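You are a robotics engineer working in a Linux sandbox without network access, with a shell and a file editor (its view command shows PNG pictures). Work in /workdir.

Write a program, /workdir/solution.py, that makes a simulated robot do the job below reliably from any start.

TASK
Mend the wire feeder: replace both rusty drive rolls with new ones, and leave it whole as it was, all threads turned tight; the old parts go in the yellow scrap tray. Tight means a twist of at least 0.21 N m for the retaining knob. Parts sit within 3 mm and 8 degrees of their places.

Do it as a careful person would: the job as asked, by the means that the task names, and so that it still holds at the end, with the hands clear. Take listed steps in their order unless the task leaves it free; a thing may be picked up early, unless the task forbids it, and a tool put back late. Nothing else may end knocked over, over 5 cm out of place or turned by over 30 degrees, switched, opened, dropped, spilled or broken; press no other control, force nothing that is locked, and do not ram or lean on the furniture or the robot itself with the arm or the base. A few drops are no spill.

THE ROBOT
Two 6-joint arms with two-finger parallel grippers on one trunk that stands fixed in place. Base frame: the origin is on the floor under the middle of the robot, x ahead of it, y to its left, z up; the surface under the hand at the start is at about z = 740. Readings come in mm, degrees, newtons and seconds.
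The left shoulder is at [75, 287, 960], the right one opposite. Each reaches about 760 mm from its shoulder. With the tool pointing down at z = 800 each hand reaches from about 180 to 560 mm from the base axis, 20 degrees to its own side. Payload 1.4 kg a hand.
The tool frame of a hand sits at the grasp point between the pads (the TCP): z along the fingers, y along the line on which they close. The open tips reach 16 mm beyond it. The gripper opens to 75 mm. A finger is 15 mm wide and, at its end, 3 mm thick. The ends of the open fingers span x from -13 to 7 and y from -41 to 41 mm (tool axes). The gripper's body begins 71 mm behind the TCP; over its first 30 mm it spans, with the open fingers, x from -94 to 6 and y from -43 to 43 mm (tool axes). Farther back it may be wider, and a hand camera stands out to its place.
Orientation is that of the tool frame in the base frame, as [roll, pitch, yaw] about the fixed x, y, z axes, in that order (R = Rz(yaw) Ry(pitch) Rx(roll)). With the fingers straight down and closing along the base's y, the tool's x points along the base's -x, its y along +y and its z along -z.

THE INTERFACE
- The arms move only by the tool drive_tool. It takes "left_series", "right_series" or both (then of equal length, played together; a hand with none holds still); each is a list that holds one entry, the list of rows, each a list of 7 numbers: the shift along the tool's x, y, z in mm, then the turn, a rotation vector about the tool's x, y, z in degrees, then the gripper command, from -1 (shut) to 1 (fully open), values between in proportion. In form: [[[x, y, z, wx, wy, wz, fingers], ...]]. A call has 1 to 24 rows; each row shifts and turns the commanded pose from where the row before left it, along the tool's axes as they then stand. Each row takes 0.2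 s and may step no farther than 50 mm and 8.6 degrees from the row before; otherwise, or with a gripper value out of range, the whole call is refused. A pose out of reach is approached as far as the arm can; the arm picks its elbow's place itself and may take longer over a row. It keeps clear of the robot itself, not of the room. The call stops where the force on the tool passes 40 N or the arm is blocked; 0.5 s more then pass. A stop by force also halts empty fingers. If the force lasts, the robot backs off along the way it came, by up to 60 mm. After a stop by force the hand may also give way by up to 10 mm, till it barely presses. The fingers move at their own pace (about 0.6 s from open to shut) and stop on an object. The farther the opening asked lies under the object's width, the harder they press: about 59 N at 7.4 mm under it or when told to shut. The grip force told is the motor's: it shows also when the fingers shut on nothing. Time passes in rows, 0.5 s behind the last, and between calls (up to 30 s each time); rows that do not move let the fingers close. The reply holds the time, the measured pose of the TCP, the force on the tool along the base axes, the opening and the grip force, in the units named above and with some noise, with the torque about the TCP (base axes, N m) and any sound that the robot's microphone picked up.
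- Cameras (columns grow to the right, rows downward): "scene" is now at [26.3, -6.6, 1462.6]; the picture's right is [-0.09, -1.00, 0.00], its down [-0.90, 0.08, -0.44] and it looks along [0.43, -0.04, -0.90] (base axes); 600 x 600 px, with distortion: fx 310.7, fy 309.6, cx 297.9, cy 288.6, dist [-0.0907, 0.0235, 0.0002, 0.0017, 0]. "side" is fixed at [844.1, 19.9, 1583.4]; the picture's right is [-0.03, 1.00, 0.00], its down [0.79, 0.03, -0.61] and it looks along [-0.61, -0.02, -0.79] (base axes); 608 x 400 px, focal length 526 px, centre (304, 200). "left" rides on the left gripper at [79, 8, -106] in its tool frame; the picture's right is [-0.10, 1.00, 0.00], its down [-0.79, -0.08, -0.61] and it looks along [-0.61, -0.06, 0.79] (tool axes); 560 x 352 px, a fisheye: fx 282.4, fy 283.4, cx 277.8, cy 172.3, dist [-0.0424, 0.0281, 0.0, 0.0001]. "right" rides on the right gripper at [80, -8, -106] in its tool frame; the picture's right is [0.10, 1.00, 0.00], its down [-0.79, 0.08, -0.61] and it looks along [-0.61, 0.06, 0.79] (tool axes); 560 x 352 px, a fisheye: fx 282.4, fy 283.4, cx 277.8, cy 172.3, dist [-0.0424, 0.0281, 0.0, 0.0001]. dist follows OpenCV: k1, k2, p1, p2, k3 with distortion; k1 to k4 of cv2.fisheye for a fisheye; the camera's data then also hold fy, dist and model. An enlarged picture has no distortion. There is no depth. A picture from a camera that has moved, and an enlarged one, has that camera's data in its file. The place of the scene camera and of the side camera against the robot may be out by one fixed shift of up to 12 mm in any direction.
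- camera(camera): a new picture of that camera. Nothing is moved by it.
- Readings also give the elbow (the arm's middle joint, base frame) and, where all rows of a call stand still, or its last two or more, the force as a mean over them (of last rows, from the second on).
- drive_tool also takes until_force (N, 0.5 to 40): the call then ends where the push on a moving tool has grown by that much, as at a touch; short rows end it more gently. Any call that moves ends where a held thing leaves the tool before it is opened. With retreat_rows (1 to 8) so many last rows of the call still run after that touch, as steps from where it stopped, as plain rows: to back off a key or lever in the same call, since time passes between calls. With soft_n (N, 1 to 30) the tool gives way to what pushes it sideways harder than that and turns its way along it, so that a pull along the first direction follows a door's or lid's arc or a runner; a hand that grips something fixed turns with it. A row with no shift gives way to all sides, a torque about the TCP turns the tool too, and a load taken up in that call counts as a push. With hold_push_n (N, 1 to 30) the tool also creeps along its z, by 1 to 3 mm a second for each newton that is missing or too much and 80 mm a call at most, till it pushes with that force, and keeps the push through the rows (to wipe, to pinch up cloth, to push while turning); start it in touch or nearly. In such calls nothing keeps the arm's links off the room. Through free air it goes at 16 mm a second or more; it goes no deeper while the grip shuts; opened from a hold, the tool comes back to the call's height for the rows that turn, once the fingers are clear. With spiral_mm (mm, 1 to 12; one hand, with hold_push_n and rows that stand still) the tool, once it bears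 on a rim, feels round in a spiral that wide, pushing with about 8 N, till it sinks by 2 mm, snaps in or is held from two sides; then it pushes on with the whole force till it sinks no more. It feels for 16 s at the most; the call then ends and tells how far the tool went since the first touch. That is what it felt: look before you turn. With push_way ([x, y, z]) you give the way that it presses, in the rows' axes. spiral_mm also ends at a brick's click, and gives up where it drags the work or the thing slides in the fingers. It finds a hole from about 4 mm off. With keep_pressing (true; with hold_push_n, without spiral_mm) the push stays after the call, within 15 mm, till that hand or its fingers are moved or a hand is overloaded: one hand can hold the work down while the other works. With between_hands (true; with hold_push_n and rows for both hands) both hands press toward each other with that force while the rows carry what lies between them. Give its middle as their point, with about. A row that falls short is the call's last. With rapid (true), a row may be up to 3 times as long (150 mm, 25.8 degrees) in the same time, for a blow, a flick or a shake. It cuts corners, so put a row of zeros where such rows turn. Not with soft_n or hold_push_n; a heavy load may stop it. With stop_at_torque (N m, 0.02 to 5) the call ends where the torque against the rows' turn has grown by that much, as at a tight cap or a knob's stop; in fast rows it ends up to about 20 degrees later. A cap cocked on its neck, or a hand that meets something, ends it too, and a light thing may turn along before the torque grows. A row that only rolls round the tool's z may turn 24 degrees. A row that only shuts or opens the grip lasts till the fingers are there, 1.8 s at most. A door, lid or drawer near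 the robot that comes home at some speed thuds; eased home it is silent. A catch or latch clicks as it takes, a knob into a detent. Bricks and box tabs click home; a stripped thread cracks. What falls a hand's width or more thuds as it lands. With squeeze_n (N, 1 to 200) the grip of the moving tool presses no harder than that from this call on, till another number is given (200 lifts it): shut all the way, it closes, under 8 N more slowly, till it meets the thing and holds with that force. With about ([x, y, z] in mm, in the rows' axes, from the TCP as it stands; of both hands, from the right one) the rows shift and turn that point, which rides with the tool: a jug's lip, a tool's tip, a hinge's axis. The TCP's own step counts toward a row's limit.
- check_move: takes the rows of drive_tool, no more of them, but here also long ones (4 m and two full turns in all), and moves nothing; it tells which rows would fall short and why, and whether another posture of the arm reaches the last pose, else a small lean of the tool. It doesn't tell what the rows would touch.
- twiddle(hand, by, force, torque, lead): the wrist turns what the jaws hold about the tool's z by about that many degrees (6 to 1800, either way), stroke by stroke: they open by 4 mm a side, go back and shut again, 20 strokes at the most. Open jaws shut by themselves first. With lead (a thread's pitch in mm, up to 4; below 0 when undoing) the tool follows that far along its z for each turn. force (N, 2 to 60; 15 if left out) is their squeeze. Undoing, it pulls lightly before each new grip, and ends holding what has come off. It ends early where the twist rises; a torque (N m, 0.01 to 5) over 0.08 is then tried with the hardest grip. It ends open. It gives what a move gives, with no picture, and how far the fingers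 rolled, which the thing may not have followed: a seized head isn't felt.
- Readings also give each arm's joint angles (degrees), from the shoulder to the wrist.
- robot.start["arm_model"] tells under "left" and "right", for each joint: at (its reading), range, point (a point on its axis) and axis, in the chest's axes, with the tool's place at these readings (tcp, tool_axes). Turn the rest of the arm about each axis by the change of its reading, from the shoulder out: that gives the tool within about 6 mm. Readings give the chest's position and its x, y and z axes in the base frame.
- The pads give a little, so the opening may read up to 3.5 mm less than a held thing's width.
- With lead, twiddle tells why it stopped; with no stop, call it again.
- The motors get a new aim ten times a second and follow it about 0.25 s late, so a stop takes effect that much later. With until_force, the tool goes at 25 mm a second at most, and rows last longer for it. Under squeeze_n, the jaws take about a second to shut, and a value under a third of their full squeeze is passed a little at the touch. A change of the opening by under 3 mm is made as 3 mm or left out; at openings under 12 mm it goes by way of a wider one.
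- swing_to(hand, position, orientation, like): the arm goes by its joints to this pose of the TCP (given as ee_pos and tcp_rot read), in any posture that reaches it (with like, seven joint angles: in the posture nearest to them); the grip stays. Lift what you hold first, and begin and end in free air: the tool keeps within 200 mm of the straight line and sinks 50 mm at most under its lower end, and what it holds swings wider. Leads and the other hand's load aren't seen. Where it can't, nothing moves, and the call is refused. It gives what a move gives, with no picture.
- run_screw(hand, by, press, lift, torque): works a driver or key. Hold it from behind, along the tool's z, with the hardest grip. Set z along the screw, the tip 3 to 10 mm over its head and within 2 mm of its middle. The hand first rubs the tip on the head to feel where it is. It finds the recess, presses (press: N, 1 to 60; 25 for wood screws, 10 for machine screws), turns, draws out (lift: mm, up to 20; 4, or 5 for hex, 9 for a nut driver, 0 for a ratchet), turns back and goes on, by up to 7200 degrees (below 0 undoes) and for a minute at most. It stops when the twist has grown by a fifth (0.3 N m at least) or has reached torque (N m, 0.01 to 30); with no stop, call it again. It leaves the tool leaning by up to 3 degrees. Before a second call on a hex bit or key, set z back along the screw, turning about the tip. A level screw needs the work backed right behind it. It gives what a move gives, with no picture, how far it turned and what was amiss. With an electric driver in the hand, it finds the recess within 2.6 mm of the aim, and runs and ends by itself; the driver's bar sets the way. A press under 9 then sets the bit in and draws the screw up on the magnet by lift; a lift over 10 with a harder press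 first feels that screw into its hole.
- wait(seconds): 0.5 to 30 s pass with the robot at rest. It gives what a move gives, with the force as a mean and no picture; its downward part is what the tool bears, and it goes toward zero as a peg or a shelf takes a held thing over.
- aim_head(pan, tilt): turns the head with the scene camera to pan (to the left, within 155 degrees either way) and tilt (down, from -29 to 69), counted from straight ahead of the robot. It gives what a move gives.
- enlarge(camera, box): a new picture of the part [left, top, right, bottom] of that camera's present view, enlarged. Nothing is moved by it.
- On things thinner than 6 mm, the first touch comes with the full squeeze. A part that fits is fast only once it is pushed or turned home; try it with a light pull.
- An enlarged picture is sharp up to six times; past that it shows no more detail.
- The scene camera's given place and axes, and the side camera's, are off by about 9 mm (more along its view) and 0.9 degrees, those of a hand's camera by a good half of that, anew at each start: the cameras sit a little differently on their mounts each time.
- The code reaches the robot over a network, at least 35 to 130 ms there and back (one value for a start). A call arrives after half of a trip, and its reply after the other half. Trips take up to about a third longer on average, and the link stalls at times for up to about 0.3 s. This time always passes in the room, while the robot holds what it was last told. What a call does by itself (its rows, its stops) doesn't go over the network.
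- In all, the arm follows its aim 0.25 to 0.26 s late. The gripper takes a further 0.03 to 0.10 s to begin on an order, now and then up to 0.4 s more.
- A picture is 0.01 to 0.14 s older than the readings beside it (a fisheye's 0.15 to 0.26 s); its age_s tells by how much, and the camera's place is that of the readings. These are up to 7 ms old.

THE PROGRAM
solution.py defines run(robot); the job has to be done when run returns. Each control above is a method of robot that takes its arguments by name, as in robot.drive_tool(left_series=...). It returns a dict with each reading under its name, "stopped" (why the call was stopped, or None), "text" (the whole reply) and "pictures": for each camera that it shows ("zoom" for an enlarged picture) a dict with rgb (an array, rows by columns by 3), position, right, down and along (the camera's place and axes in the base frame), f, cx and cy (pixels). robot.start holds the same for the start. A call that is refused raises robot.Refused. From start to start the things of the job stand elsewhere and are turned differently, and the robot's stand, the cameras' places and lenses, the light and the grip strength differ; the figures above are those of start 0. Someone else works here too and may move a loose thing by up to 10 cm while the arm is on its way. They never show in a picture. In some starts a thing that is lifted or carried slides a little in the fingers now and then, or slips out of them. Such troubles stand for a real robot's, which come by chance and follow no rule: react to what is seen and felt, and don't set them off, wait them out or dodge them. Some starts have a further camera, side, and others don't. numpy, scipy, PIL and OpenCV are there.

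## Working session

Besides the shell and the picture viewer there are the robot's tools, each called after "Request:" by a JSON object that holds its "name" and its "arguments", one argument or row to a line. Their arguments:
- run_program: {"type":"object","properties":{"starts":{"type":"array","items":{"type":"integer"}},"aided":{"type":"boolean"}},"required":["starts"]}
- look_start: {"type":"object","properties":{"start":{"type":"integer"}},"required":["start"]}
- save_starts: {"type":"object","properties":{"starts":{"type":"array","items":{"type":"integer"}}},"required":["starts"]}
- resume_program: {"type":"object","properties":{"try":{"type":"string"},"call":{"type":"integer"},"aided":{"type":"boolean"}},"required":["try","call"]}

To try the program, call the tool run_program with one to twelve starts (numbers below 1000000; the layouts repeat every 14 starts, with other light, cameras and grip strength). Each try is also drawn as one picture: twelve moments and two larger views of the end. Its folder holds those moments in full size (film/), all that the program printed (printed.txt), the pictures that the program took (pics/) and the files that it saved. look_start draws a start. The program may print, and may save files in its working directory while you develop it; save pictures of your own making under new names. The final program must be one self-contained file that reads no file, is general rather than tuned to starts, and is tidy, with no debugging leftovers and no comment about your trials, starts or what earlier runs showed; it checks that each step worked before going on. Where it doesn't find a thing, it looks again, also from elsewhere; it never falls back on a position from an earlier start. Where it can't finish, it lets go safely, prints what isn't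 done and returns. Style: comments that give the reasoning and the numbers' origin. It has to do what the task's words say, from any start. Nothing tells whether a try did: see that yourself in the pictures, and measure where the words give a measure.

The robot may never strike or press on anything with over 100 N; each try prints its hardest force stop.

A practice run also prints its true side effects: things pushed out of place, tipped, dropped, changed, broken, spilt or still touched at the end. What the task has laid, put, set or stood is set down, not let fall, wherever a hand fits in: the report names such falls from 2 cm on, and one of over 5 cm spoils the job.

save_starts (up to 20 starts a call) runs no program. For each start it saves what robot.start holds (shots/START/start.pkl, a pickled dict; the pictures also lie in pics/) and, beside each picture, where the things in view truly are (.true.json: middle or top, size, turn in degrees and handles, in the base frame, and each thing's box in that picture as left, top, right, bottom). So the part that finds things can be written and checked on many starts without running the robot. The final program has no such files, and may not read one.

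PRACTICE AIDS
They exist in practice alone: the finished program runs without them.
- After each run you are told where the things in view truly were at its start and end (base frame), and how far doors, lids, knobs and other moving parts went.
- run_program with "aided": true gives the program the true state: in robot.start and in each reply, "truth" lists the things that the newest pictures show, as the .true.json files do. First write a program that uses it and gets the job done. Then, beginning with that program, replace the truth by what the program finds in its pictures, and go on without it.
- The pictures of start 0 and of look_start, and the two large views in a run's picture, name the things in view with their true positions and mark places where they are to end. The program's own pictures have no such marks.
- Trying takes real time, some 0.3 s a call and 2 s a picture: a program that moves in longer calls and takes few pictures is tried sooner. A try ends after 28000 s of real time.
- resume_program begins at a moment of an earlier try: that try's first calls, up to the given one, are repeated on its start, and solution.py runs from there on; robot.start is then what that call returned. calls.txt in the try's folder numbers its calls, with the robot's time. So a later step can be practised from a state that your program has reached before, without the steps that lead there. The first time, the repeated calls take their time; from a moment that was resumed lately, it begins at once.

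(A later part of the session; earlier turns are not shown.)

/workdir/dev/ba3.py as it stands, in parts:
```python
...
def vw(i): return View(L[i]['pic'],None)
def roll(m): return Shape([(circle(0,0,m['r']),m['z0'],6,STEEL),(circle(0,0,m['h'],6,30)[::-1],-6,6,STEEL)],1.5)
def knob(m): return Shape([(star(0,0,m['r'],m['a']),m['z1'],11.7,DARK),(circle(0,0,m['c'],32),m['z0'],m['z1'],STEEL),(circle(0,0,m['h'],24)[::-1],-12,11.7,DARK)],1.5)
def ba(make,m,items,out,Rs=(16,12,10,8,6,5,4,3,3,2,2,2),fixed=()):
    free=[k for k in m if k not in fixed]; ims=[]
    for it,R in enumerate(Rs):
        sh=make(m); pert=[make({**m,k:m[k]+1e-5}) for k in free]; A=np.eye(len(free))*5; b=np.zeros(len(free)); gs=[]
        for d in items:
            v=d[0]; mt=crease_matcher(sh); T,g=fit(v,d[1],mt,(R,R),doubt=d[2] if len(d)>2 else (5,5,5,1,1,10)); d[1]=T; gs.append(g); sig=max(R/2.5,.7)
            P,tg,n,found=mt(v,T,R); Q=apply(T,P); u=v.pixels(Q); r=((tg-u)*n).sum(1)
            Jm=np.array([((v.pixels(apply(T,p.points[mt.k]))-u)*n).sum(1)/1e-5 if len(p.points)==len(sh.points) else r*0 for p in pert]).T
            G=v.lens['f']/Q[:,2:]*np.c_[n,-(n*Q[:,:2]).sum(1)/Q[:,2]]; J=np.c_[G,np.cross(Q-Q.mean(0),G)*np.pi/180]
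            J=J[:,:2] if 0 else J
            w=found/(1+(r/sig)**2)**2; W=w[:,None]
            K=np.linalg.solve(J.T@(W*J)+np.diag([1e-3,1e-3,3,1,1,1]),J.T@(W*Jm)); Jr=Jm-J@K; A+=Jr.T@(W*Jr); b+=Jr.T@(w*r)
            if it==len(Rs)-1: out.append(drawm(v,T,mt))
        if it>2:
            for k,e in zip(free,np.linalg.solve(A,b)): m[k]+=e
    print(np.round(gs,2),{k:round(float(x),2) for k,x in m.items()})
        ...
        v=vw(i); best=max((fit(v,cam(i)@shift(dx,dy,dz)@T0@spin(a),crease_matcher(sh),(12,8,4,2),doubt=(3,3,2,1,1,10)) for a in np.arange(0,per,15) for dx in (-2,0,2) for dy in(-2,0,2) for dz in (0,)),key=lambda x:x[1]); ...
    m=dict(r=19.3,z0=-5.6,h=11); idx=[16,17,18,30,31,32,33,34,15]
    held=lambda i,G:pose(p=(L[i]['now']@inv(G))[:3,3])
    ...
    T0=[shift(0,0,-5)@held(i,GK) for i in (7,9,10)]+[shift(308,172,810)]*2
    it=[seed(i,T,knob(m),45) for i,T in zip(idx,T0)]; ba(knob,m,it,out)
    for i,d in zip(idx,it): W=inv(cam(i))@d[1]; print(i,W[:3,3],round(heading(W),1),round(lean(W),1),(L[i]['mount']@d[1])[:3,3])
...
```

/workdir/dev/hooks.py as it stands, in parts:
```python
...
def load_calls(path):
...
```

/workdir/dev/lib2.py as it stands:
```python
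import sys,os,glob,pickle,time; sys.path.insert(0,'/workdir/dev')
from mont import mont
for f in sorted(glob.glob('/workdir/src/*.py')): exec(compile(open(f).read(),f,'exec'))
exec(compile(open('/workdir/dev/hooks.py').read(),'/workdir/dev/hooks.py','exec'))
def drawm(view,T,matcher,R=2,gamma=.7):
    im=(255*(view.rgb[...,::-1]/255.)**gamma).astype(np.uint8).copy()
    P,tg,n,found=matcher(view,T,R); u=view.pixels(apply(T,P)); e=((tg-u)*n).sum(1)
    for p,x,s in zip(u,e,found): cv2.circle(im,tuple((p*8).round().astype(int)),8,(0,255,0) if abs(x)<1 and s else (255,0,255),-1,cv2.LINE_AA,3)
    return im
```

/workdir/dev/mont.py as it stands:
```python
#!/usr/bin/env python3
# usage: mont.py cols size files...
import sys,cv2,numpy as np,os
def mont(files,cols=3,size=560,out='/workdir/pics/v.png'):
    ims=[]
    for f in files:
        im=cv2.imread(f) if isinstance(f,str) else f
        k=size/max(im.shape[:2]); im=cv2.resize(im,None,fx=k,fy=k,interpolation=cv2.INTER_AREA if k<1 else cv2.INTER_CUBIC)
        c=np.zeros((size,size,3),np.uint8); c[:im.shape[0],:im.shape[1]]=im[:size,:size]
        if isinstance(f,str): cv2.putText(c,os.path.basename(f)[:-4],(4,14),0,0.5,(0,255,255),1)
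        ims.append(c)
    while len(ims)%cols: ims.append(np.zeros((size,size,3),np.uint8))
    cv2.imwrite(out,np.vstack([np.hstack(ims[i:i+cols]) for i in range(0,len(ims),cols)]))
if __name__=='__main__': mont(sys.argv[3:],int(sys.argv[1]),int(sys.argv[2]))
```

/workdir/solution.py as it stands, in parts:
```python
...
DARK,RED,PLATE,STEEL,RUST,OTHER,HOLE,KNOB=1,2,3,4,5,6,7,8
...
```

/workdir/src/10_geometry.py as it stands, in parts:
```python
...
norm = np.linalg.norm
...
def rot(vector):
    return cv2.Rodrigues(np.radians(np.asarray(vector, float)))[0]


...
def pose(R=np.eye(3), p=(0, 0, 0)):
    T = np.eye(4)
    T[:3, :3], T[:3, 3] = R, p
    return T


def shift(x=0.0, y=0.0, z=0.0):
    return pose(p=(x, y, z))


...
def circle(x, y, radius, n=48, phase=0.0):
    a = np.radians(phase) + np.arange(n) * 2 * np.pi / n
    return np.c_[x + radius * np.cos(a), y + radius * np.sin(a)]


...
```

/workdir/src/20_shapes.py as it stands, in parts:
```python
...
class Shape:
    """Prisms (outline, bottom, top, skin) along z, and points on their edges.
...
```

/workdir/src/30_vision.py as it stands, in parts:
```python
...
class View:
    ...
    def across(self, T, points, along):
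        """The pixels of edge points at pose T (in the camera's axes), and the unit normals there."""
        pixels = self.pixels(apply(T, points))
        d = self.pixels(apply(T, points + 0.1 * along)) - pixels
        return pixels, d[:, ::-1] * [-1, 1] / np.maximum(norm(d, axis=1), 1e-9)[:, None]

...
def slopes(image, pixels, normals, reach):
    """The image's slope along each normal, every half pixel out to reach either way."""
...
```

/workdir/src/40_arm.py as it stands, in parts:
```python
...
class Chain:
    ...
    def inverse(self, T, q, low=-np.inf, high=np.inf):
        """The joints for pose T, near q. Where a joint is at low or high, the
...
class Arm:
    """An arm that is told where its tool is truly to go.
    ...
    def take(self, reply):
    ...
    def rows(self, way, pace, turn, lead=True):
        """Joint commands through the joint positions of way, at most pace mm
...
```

View /workdir/pics/v.png

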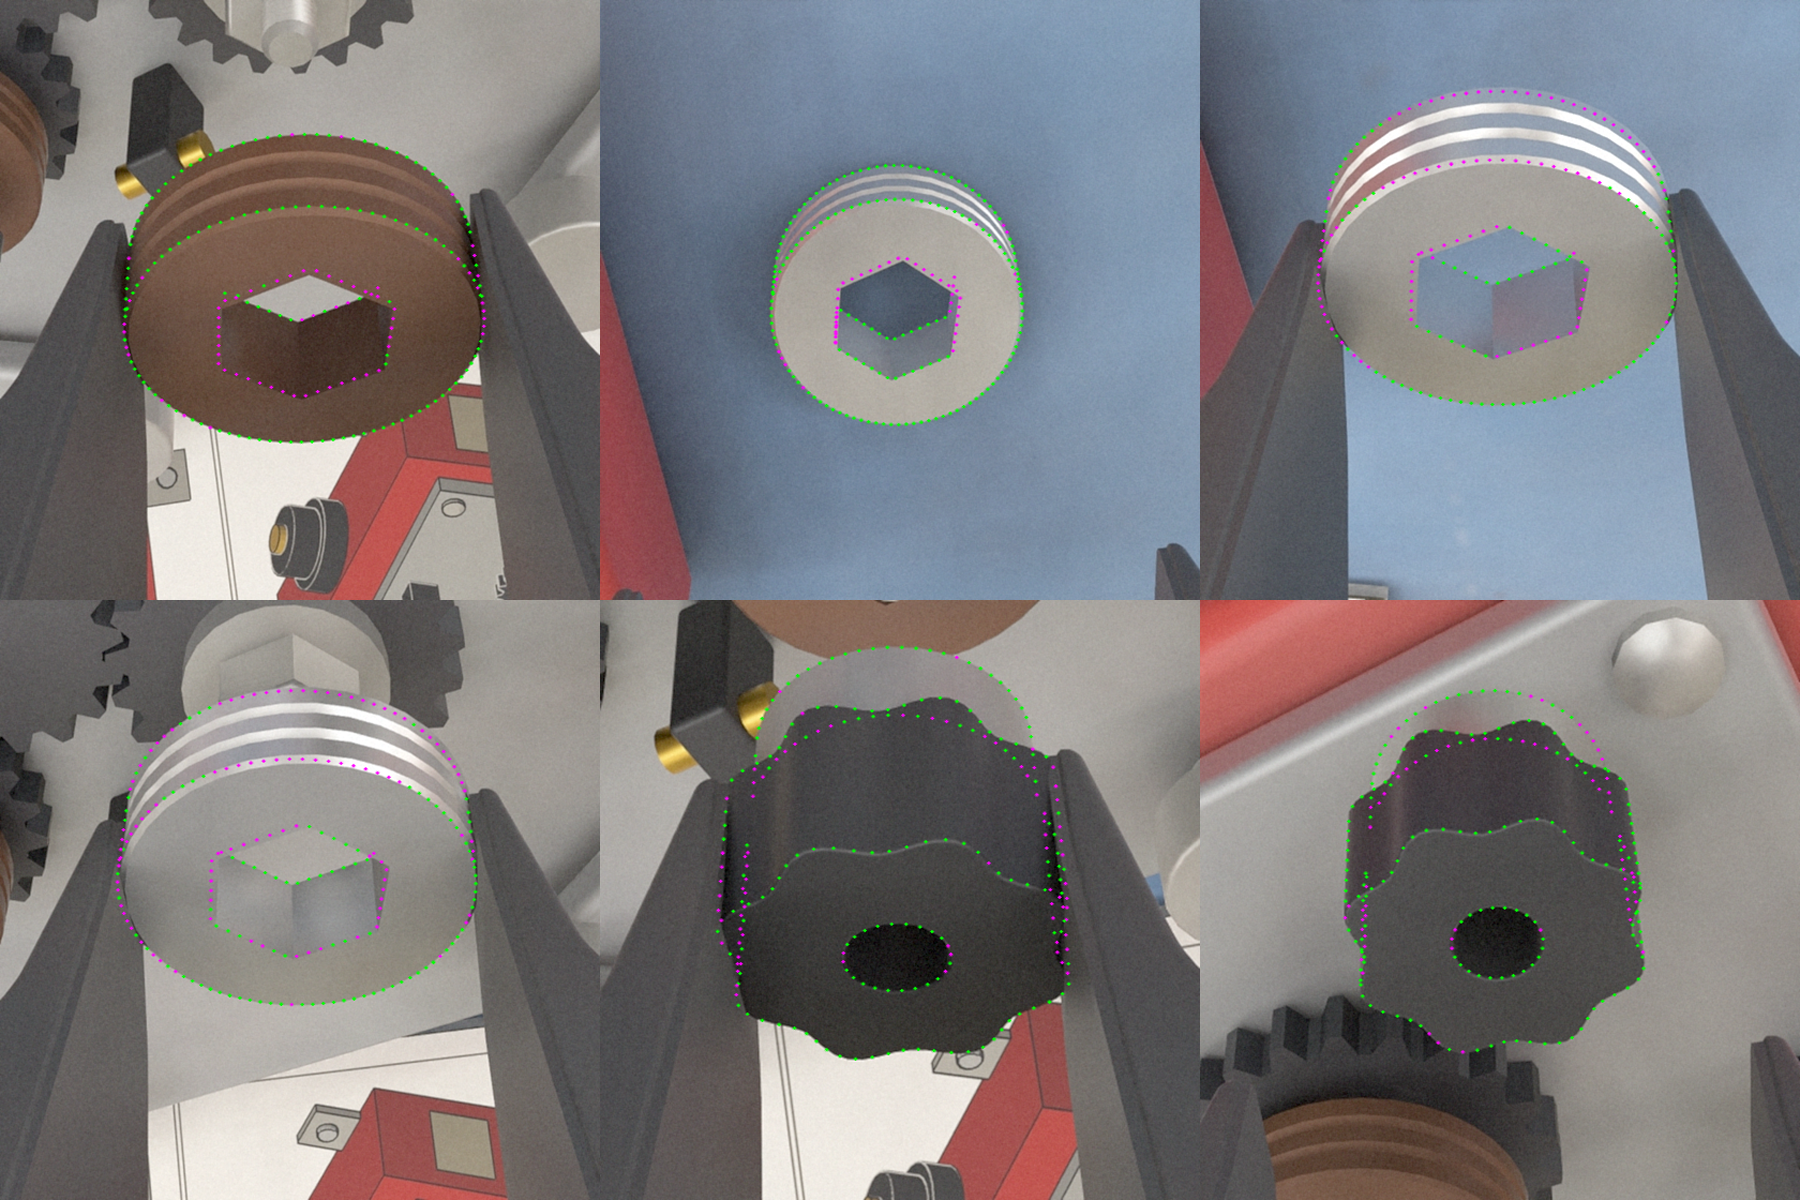

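```bash
cd /workdir/dev; python3 - <<'E'
s=open('ba3.py').read()
s=s.replace("""def roll(m): return Shape([(circle(0,0,m['r']),m['z0'],6,STEEL),""","""def roll(m): return Shape([(circle(0,0,m['r']),-4.5,6,STEEL),(circle(0,0,20),m['z1'],m['z0'],STEEL),(circle(0,0,20),m['z3'],m['z2'],STEEL),(circle(0,0,20),m['z5'],m['z4'],STEEL),""")
s=s.replace("(circle(0,0,m['h'],6,30)[::-1],-6,6,STEEL)],1.5)","(circle(0,0,m['h'],6,30)[::-1],m['hb'],6,STEEL)],1.2)")
s=s.replace("m=dict(r=19.3,z0=-5.6,h=11)","m=dict(r=19.4,z0=5.4,z1=3,z2=1.1,z3=-1.1,z4=-3,z5=-5.4,h=10.8,hb=-6)")
s=s.replace("m['z0'],m['z1'],STEEL),(circle(0,0,m['h'],24)","m['z0'],-1,STEEL),(circle(0,0,m['h'],24)").replace("ba(knob,m,it,out)","ba(knob,m,it,out,fixed=('r',))").replace("[1e-3,1e-3,3,1,1,1]","[1e-3,1e-3,1e-3,1e-3,1e-3,1e-3]")
s=s.replace("Rs=(16,12,10,8,6,5,4,3,3,2,2,2)","Rs=(8,6,5,5,4,4,4,3,3,3,2,2,2,2)")
open('ba3.py','w').write(s)
E
time python3 ba3.py
```

```text
[0.43 0.42 0.81 0.85 0.87 0.86 0.82 0.81 0.77] {'r': 19.37, 'z0': 5.35, 'z1': 2.8, 'z2': 1.14, 'z3': -1.19, 'z4': -2.86, 'z5': -5.45, 'h': 10.66, 'hb': -6.0}
16 [343.73 135.52 880.48] 59.8 1.1 [-1.55  0.09  8.15]
17 [446.74 381.41 878.12] 24.1 1.7 [-1.5   0.12  8.08]
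18 [447.14 381.14 746.22] 22.8 1.8 [ 9.85  1.27 62.52]
30 [385.49 269.76 745.45] 20.9 0.4 [12.09  0.89 84.64]
31 [385.31 269.29 745.24] 20.8 0.5 [ 3.87 -1.08 40.07]
32 [383.73 269.84 794.55] 21.3 0.6 [-0.08 -0.04 13.29]
33 [342.18 134.48 876.64] 0.3 0.4 [-0.1  -0.04 13.31]
34 [341.37 134.95 845.18] 0.3 0.8 [-0.07 -0.04 13.27]
15 [345.83 133.1  817.07] 0.3 1.9 [-3.67 -0.06 10.08]
[0.63 0.65 0.55 0.74 0.7 ] {'r': 13.95, 'a': 1.01, 'z1': -3.77, 'c': 12.44, 'z0': -12.15, 'h': 4.45}
7 [343.65 133.87 871.89] 0.2 2.9 [-0.65  0.05 11.76]
9 [310.3  172.25 871.34] 0.4 2.9 [-0.59  0.04 11.68]
10 [308.9  172.56 809.82] 0.2 3.4 [-0.63  0.02 11.69]
11 [307.92 173.62 809.96] 0.4 2.2 [ 9.54 -0.25 45.54]
12 [306.02 172.61 812.03] 0.2 2.4 [58.42 21.58 58.7 ]
real	0m6.745s
user	0m6.438s
sys	0m0.399s
```

View /workdir/pics/v.png

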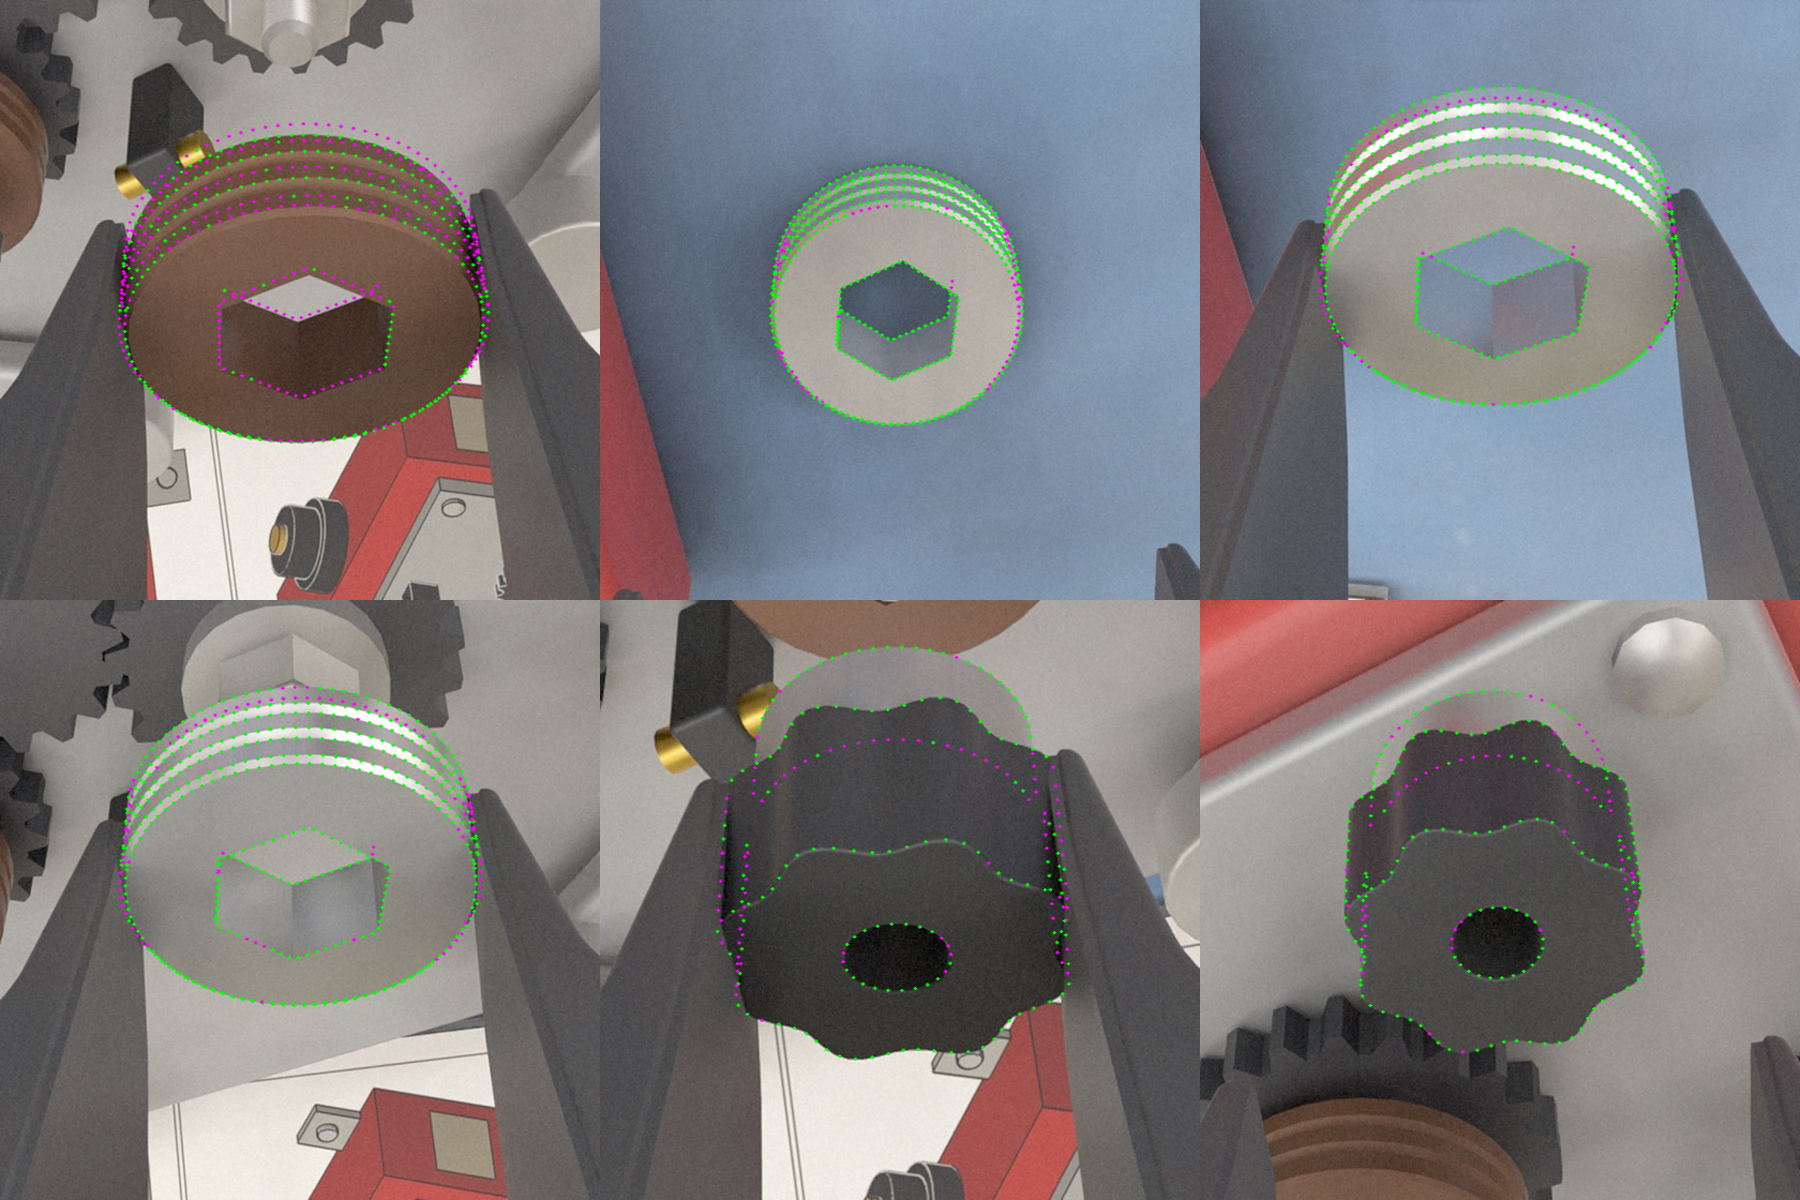

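```bash
cd /workdir/dev; cat > t9.py <<'E'
from ba2 import *
M,Ts=pickle.load(open('/tmp/D4.pkl','rb'))
D=[d for d in D if d['tag']!='oside']
for d,T in zip(D,Ts): d['T']=T
S=[d for d in D if d['tag'] in('20shaft','22shaft','24shaft','28shaft')]
def score(outl,z):
    sh=Shape([(outl,z-.01,z,STEEL)],1.); k=sh.face[:,2]>0; s=[]
    for d in S:
        u,n=d['v'].across(d['T']@shift(0,34,.35),sh.points[k],sh.along[k]); s.append(np.minimum(norm(slopes(d['v'].even,u,n,0)[:,1],axis=1),4).mean())
    return np.mean(s)
for name,mk,rs,zs in (('hextop',lambda r:circle(0,0,r,6,30),np.arange(9,11.1,.15),np.arange(820,824,.25)),('hexbot',lambda r:circle(0,0,r,6,30),np.arange(9,11.1,.1),[811]),('stud',lambda r:circle(0,0,r,24),np.arange(2.4,4.5,.15),np.arange(827,836,.25))):
    A=np.array([[score(mk(r),z) for z in zs] for r in rs])
    for i in np.argsort(-A.ravel())[:6]: a,b=np.unravel_index(i,A.shape); print(name,round(rs[a],2),zs[b],A[a,b].round(2))
E
python3 t9.py
```

```text
hextop 10.05 822.0 3.12
hextop 9.9 822.25 3.09
hextop 10.05 821.75 3.05
hextop 10.2 822.0 3.0
hextop 9.9 821.75 2.95
hextop 10.05 822.25 2.93
hexbot 10.2 811 1.6
hexbot 10.1 811 1.58
hexbot 10.3 811 1.48
hexbot 10.0 811 1.43
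hexbot 10.4 811 1.22
hexbot 9.9 811 1.17
stud 3.9 830.25 2.49
stud 4.05 830.5 2.46
stud 3.0 831.75 2.42
stud 4.05 830.25 2.41
stud 3.9 830.0 2.2
stud 3.15 832.0 2.05
```

```bash
cd /workdir/dev; cat > t10.py <<'E'
from lib2 import *
C=load_calls('011_start9')
class Rb: start=C[0][2]
a=Arm(Rb,'left'); rows=[]
for i,(n,kw,r) in enumerate(C):
    if n=='drive_tool' and 'left_series' in kw:
        qs=[a.chain.inverse(a.command,a.q)]
        for row in kw['left_series'][0]: a.command=a.command@pose(rot(row[3:6]),row[:3]); qs.append(a.chain.inverse(a.command,qs[-1]))
        q0=a.q; a.take(r); qs=np.array(qs); lag=qs[-1]-a.q; d=qs[-1]-qs[max(0,len(qs)-4)]
        if norm(a.force)<3 and not 27<i<54: rows.append((i,lag,d,a.q-q0,a.q))
for j in range(6):
    print('J',j+1)
    for s in (1,-1): print('  ',s,' '.join(f'{l[j]:.2f}' for i,l,d,m,q in rows if d[j]*s>.4 and m[j]*s>.6))
print(' '.join(f'{q[1]:.0f}:{l[1]:.2f}' for i,l,d,m,q in rows if abs(d[1])>.4 and abs(m[1])>.6))
E
python3 t10.py
```

```text
J 1
   1 -0.03 0.06 0.31 0.15 0.13 0.22 0.17 0.30 0.34 0.06
   -1 0.05 -0.34 -0.02 -0.22 -0.19 -0.41
J 2
   1 0.31 0.50 0.49 0.55 0.25 0.42 0.29 0.37 0.35 0.57 0.69 0.56 0.67 0.60 0.86 0.52
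   -1 -0.70 -0.51 -0.61 -0.95 -0.91 -0.80 -0.52 -0.42 -0.97 -0.57 -0.65 -0.55 -0.67 -0.87 -0.88
J 3
   1 0.71 0.12 0.21 0.31 0.39 0.41 0.80 0.56 -0.36 0.67 0.24 0.38 0.55 0.50 0.34 0.05
   -1 -0.44 -0.11 -0.58 -0.23 -0.11 -0.60 -0.60 -0.88 -0.72 -0.27 -0.68 -0.51 -0.59 -0.71 -0.47
J 4
   1 -0.03 0.31 0.30 0.45 -0.00 0.16 0.24 0.35 0.48 -0.14 0.33 0.11 0.20 -0.02 0.38 0.06
   -1 0.06 -0.47 -0.11 -0.24 -0.19 -0.39 -0.24 -0.50 -0.92 -0.74 -0.02 -0.44 -0.09 -0.30 -0.66 -0.72 -0.73 -0.33
J 5
   1 0.17 0.37 0.38
   -1 -0.42 -0.44 -0.44 -0.23 -0.23 -0.39 -0.25 -0.22 -0.15
J 6
   1 0.18 0.49 0.34 0.37 0.47 0.38 0.02
   -1 -0.15 -0.44 -0.44 -0.60 -0.53 -0.08 -0.24 -0.50 -0.04 -0.18 -0.37 -0.22
11:0.31 7:-0.70 4:-0.51 14:0.50 16:0.49 19:0.55 19:0.53 6:-0.61 12:0.25 9:-0.95 16:0.42 19:0.29 21:0.37 19:-0.91 15:-0.80 30:0.35 40:0.57 36:-0.52 29:-0.42 17:-0.97 27:0.69 19:-0.57 8:-0.65 21:0.56 17:-0.55 16:-0.67 22:0.67 28:0.60 32:0.86 25:-0.87 17:-0.88 19:0.52
```

```bash
cd /workdir; ls runs/011_start9/pics | head -16; python3 dev/mont.py 2 800 runs/011_start9/pics/*4_scene.png runs/011_start9/pics/*5_left.png
```

```text
000_left.json
000_left.png
000_right.json
000_right.png
000_scene.json
000_scene.png
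000_side.json
000_side.png
005_scene.json
005_scene.png
006_left.json
006_left.png
009_zoom.json
009_zoom.png
012_zoom.json
012_zoom.png[ WARN:0@0.007] global loadsave.cpp:275 findDecoder imread_('runs/011_start9/pics/*4_scene.png'): can't open/read file: check file path/integrity
Traceback (most recent call last):
  File "/workdir/dev/mont.py", line 14, in <module>
    if __name__=='__main__': mont(sys.argv[3:],int(sys.argv[1]),int(sys.argv[2]))
                             ~~~~^^^^^^^^^^^^^^^^^^^^^^^^^^^^^^^^^^^^^^^^^^^^^^^^
  File "/workdir/dev/mont.py", line 8, in mont
    k=size/max(im.shape[:2]); im=cv2.resize(im,None,fx=k,fy=k,interpolation=cv2.INTER_AREA if k<1 else cv2.INTER_CUBIC)
               ^^^^^^^^
AttributeError: 'NoneType' object has no attribute 'shape'
```

```bash
cd /workdir; python3 dev/mont.py 2 800 runs/011_start9/pics/005_scene.png runs/011_start9/pics/006_left.png
```

```text
(no output)
```

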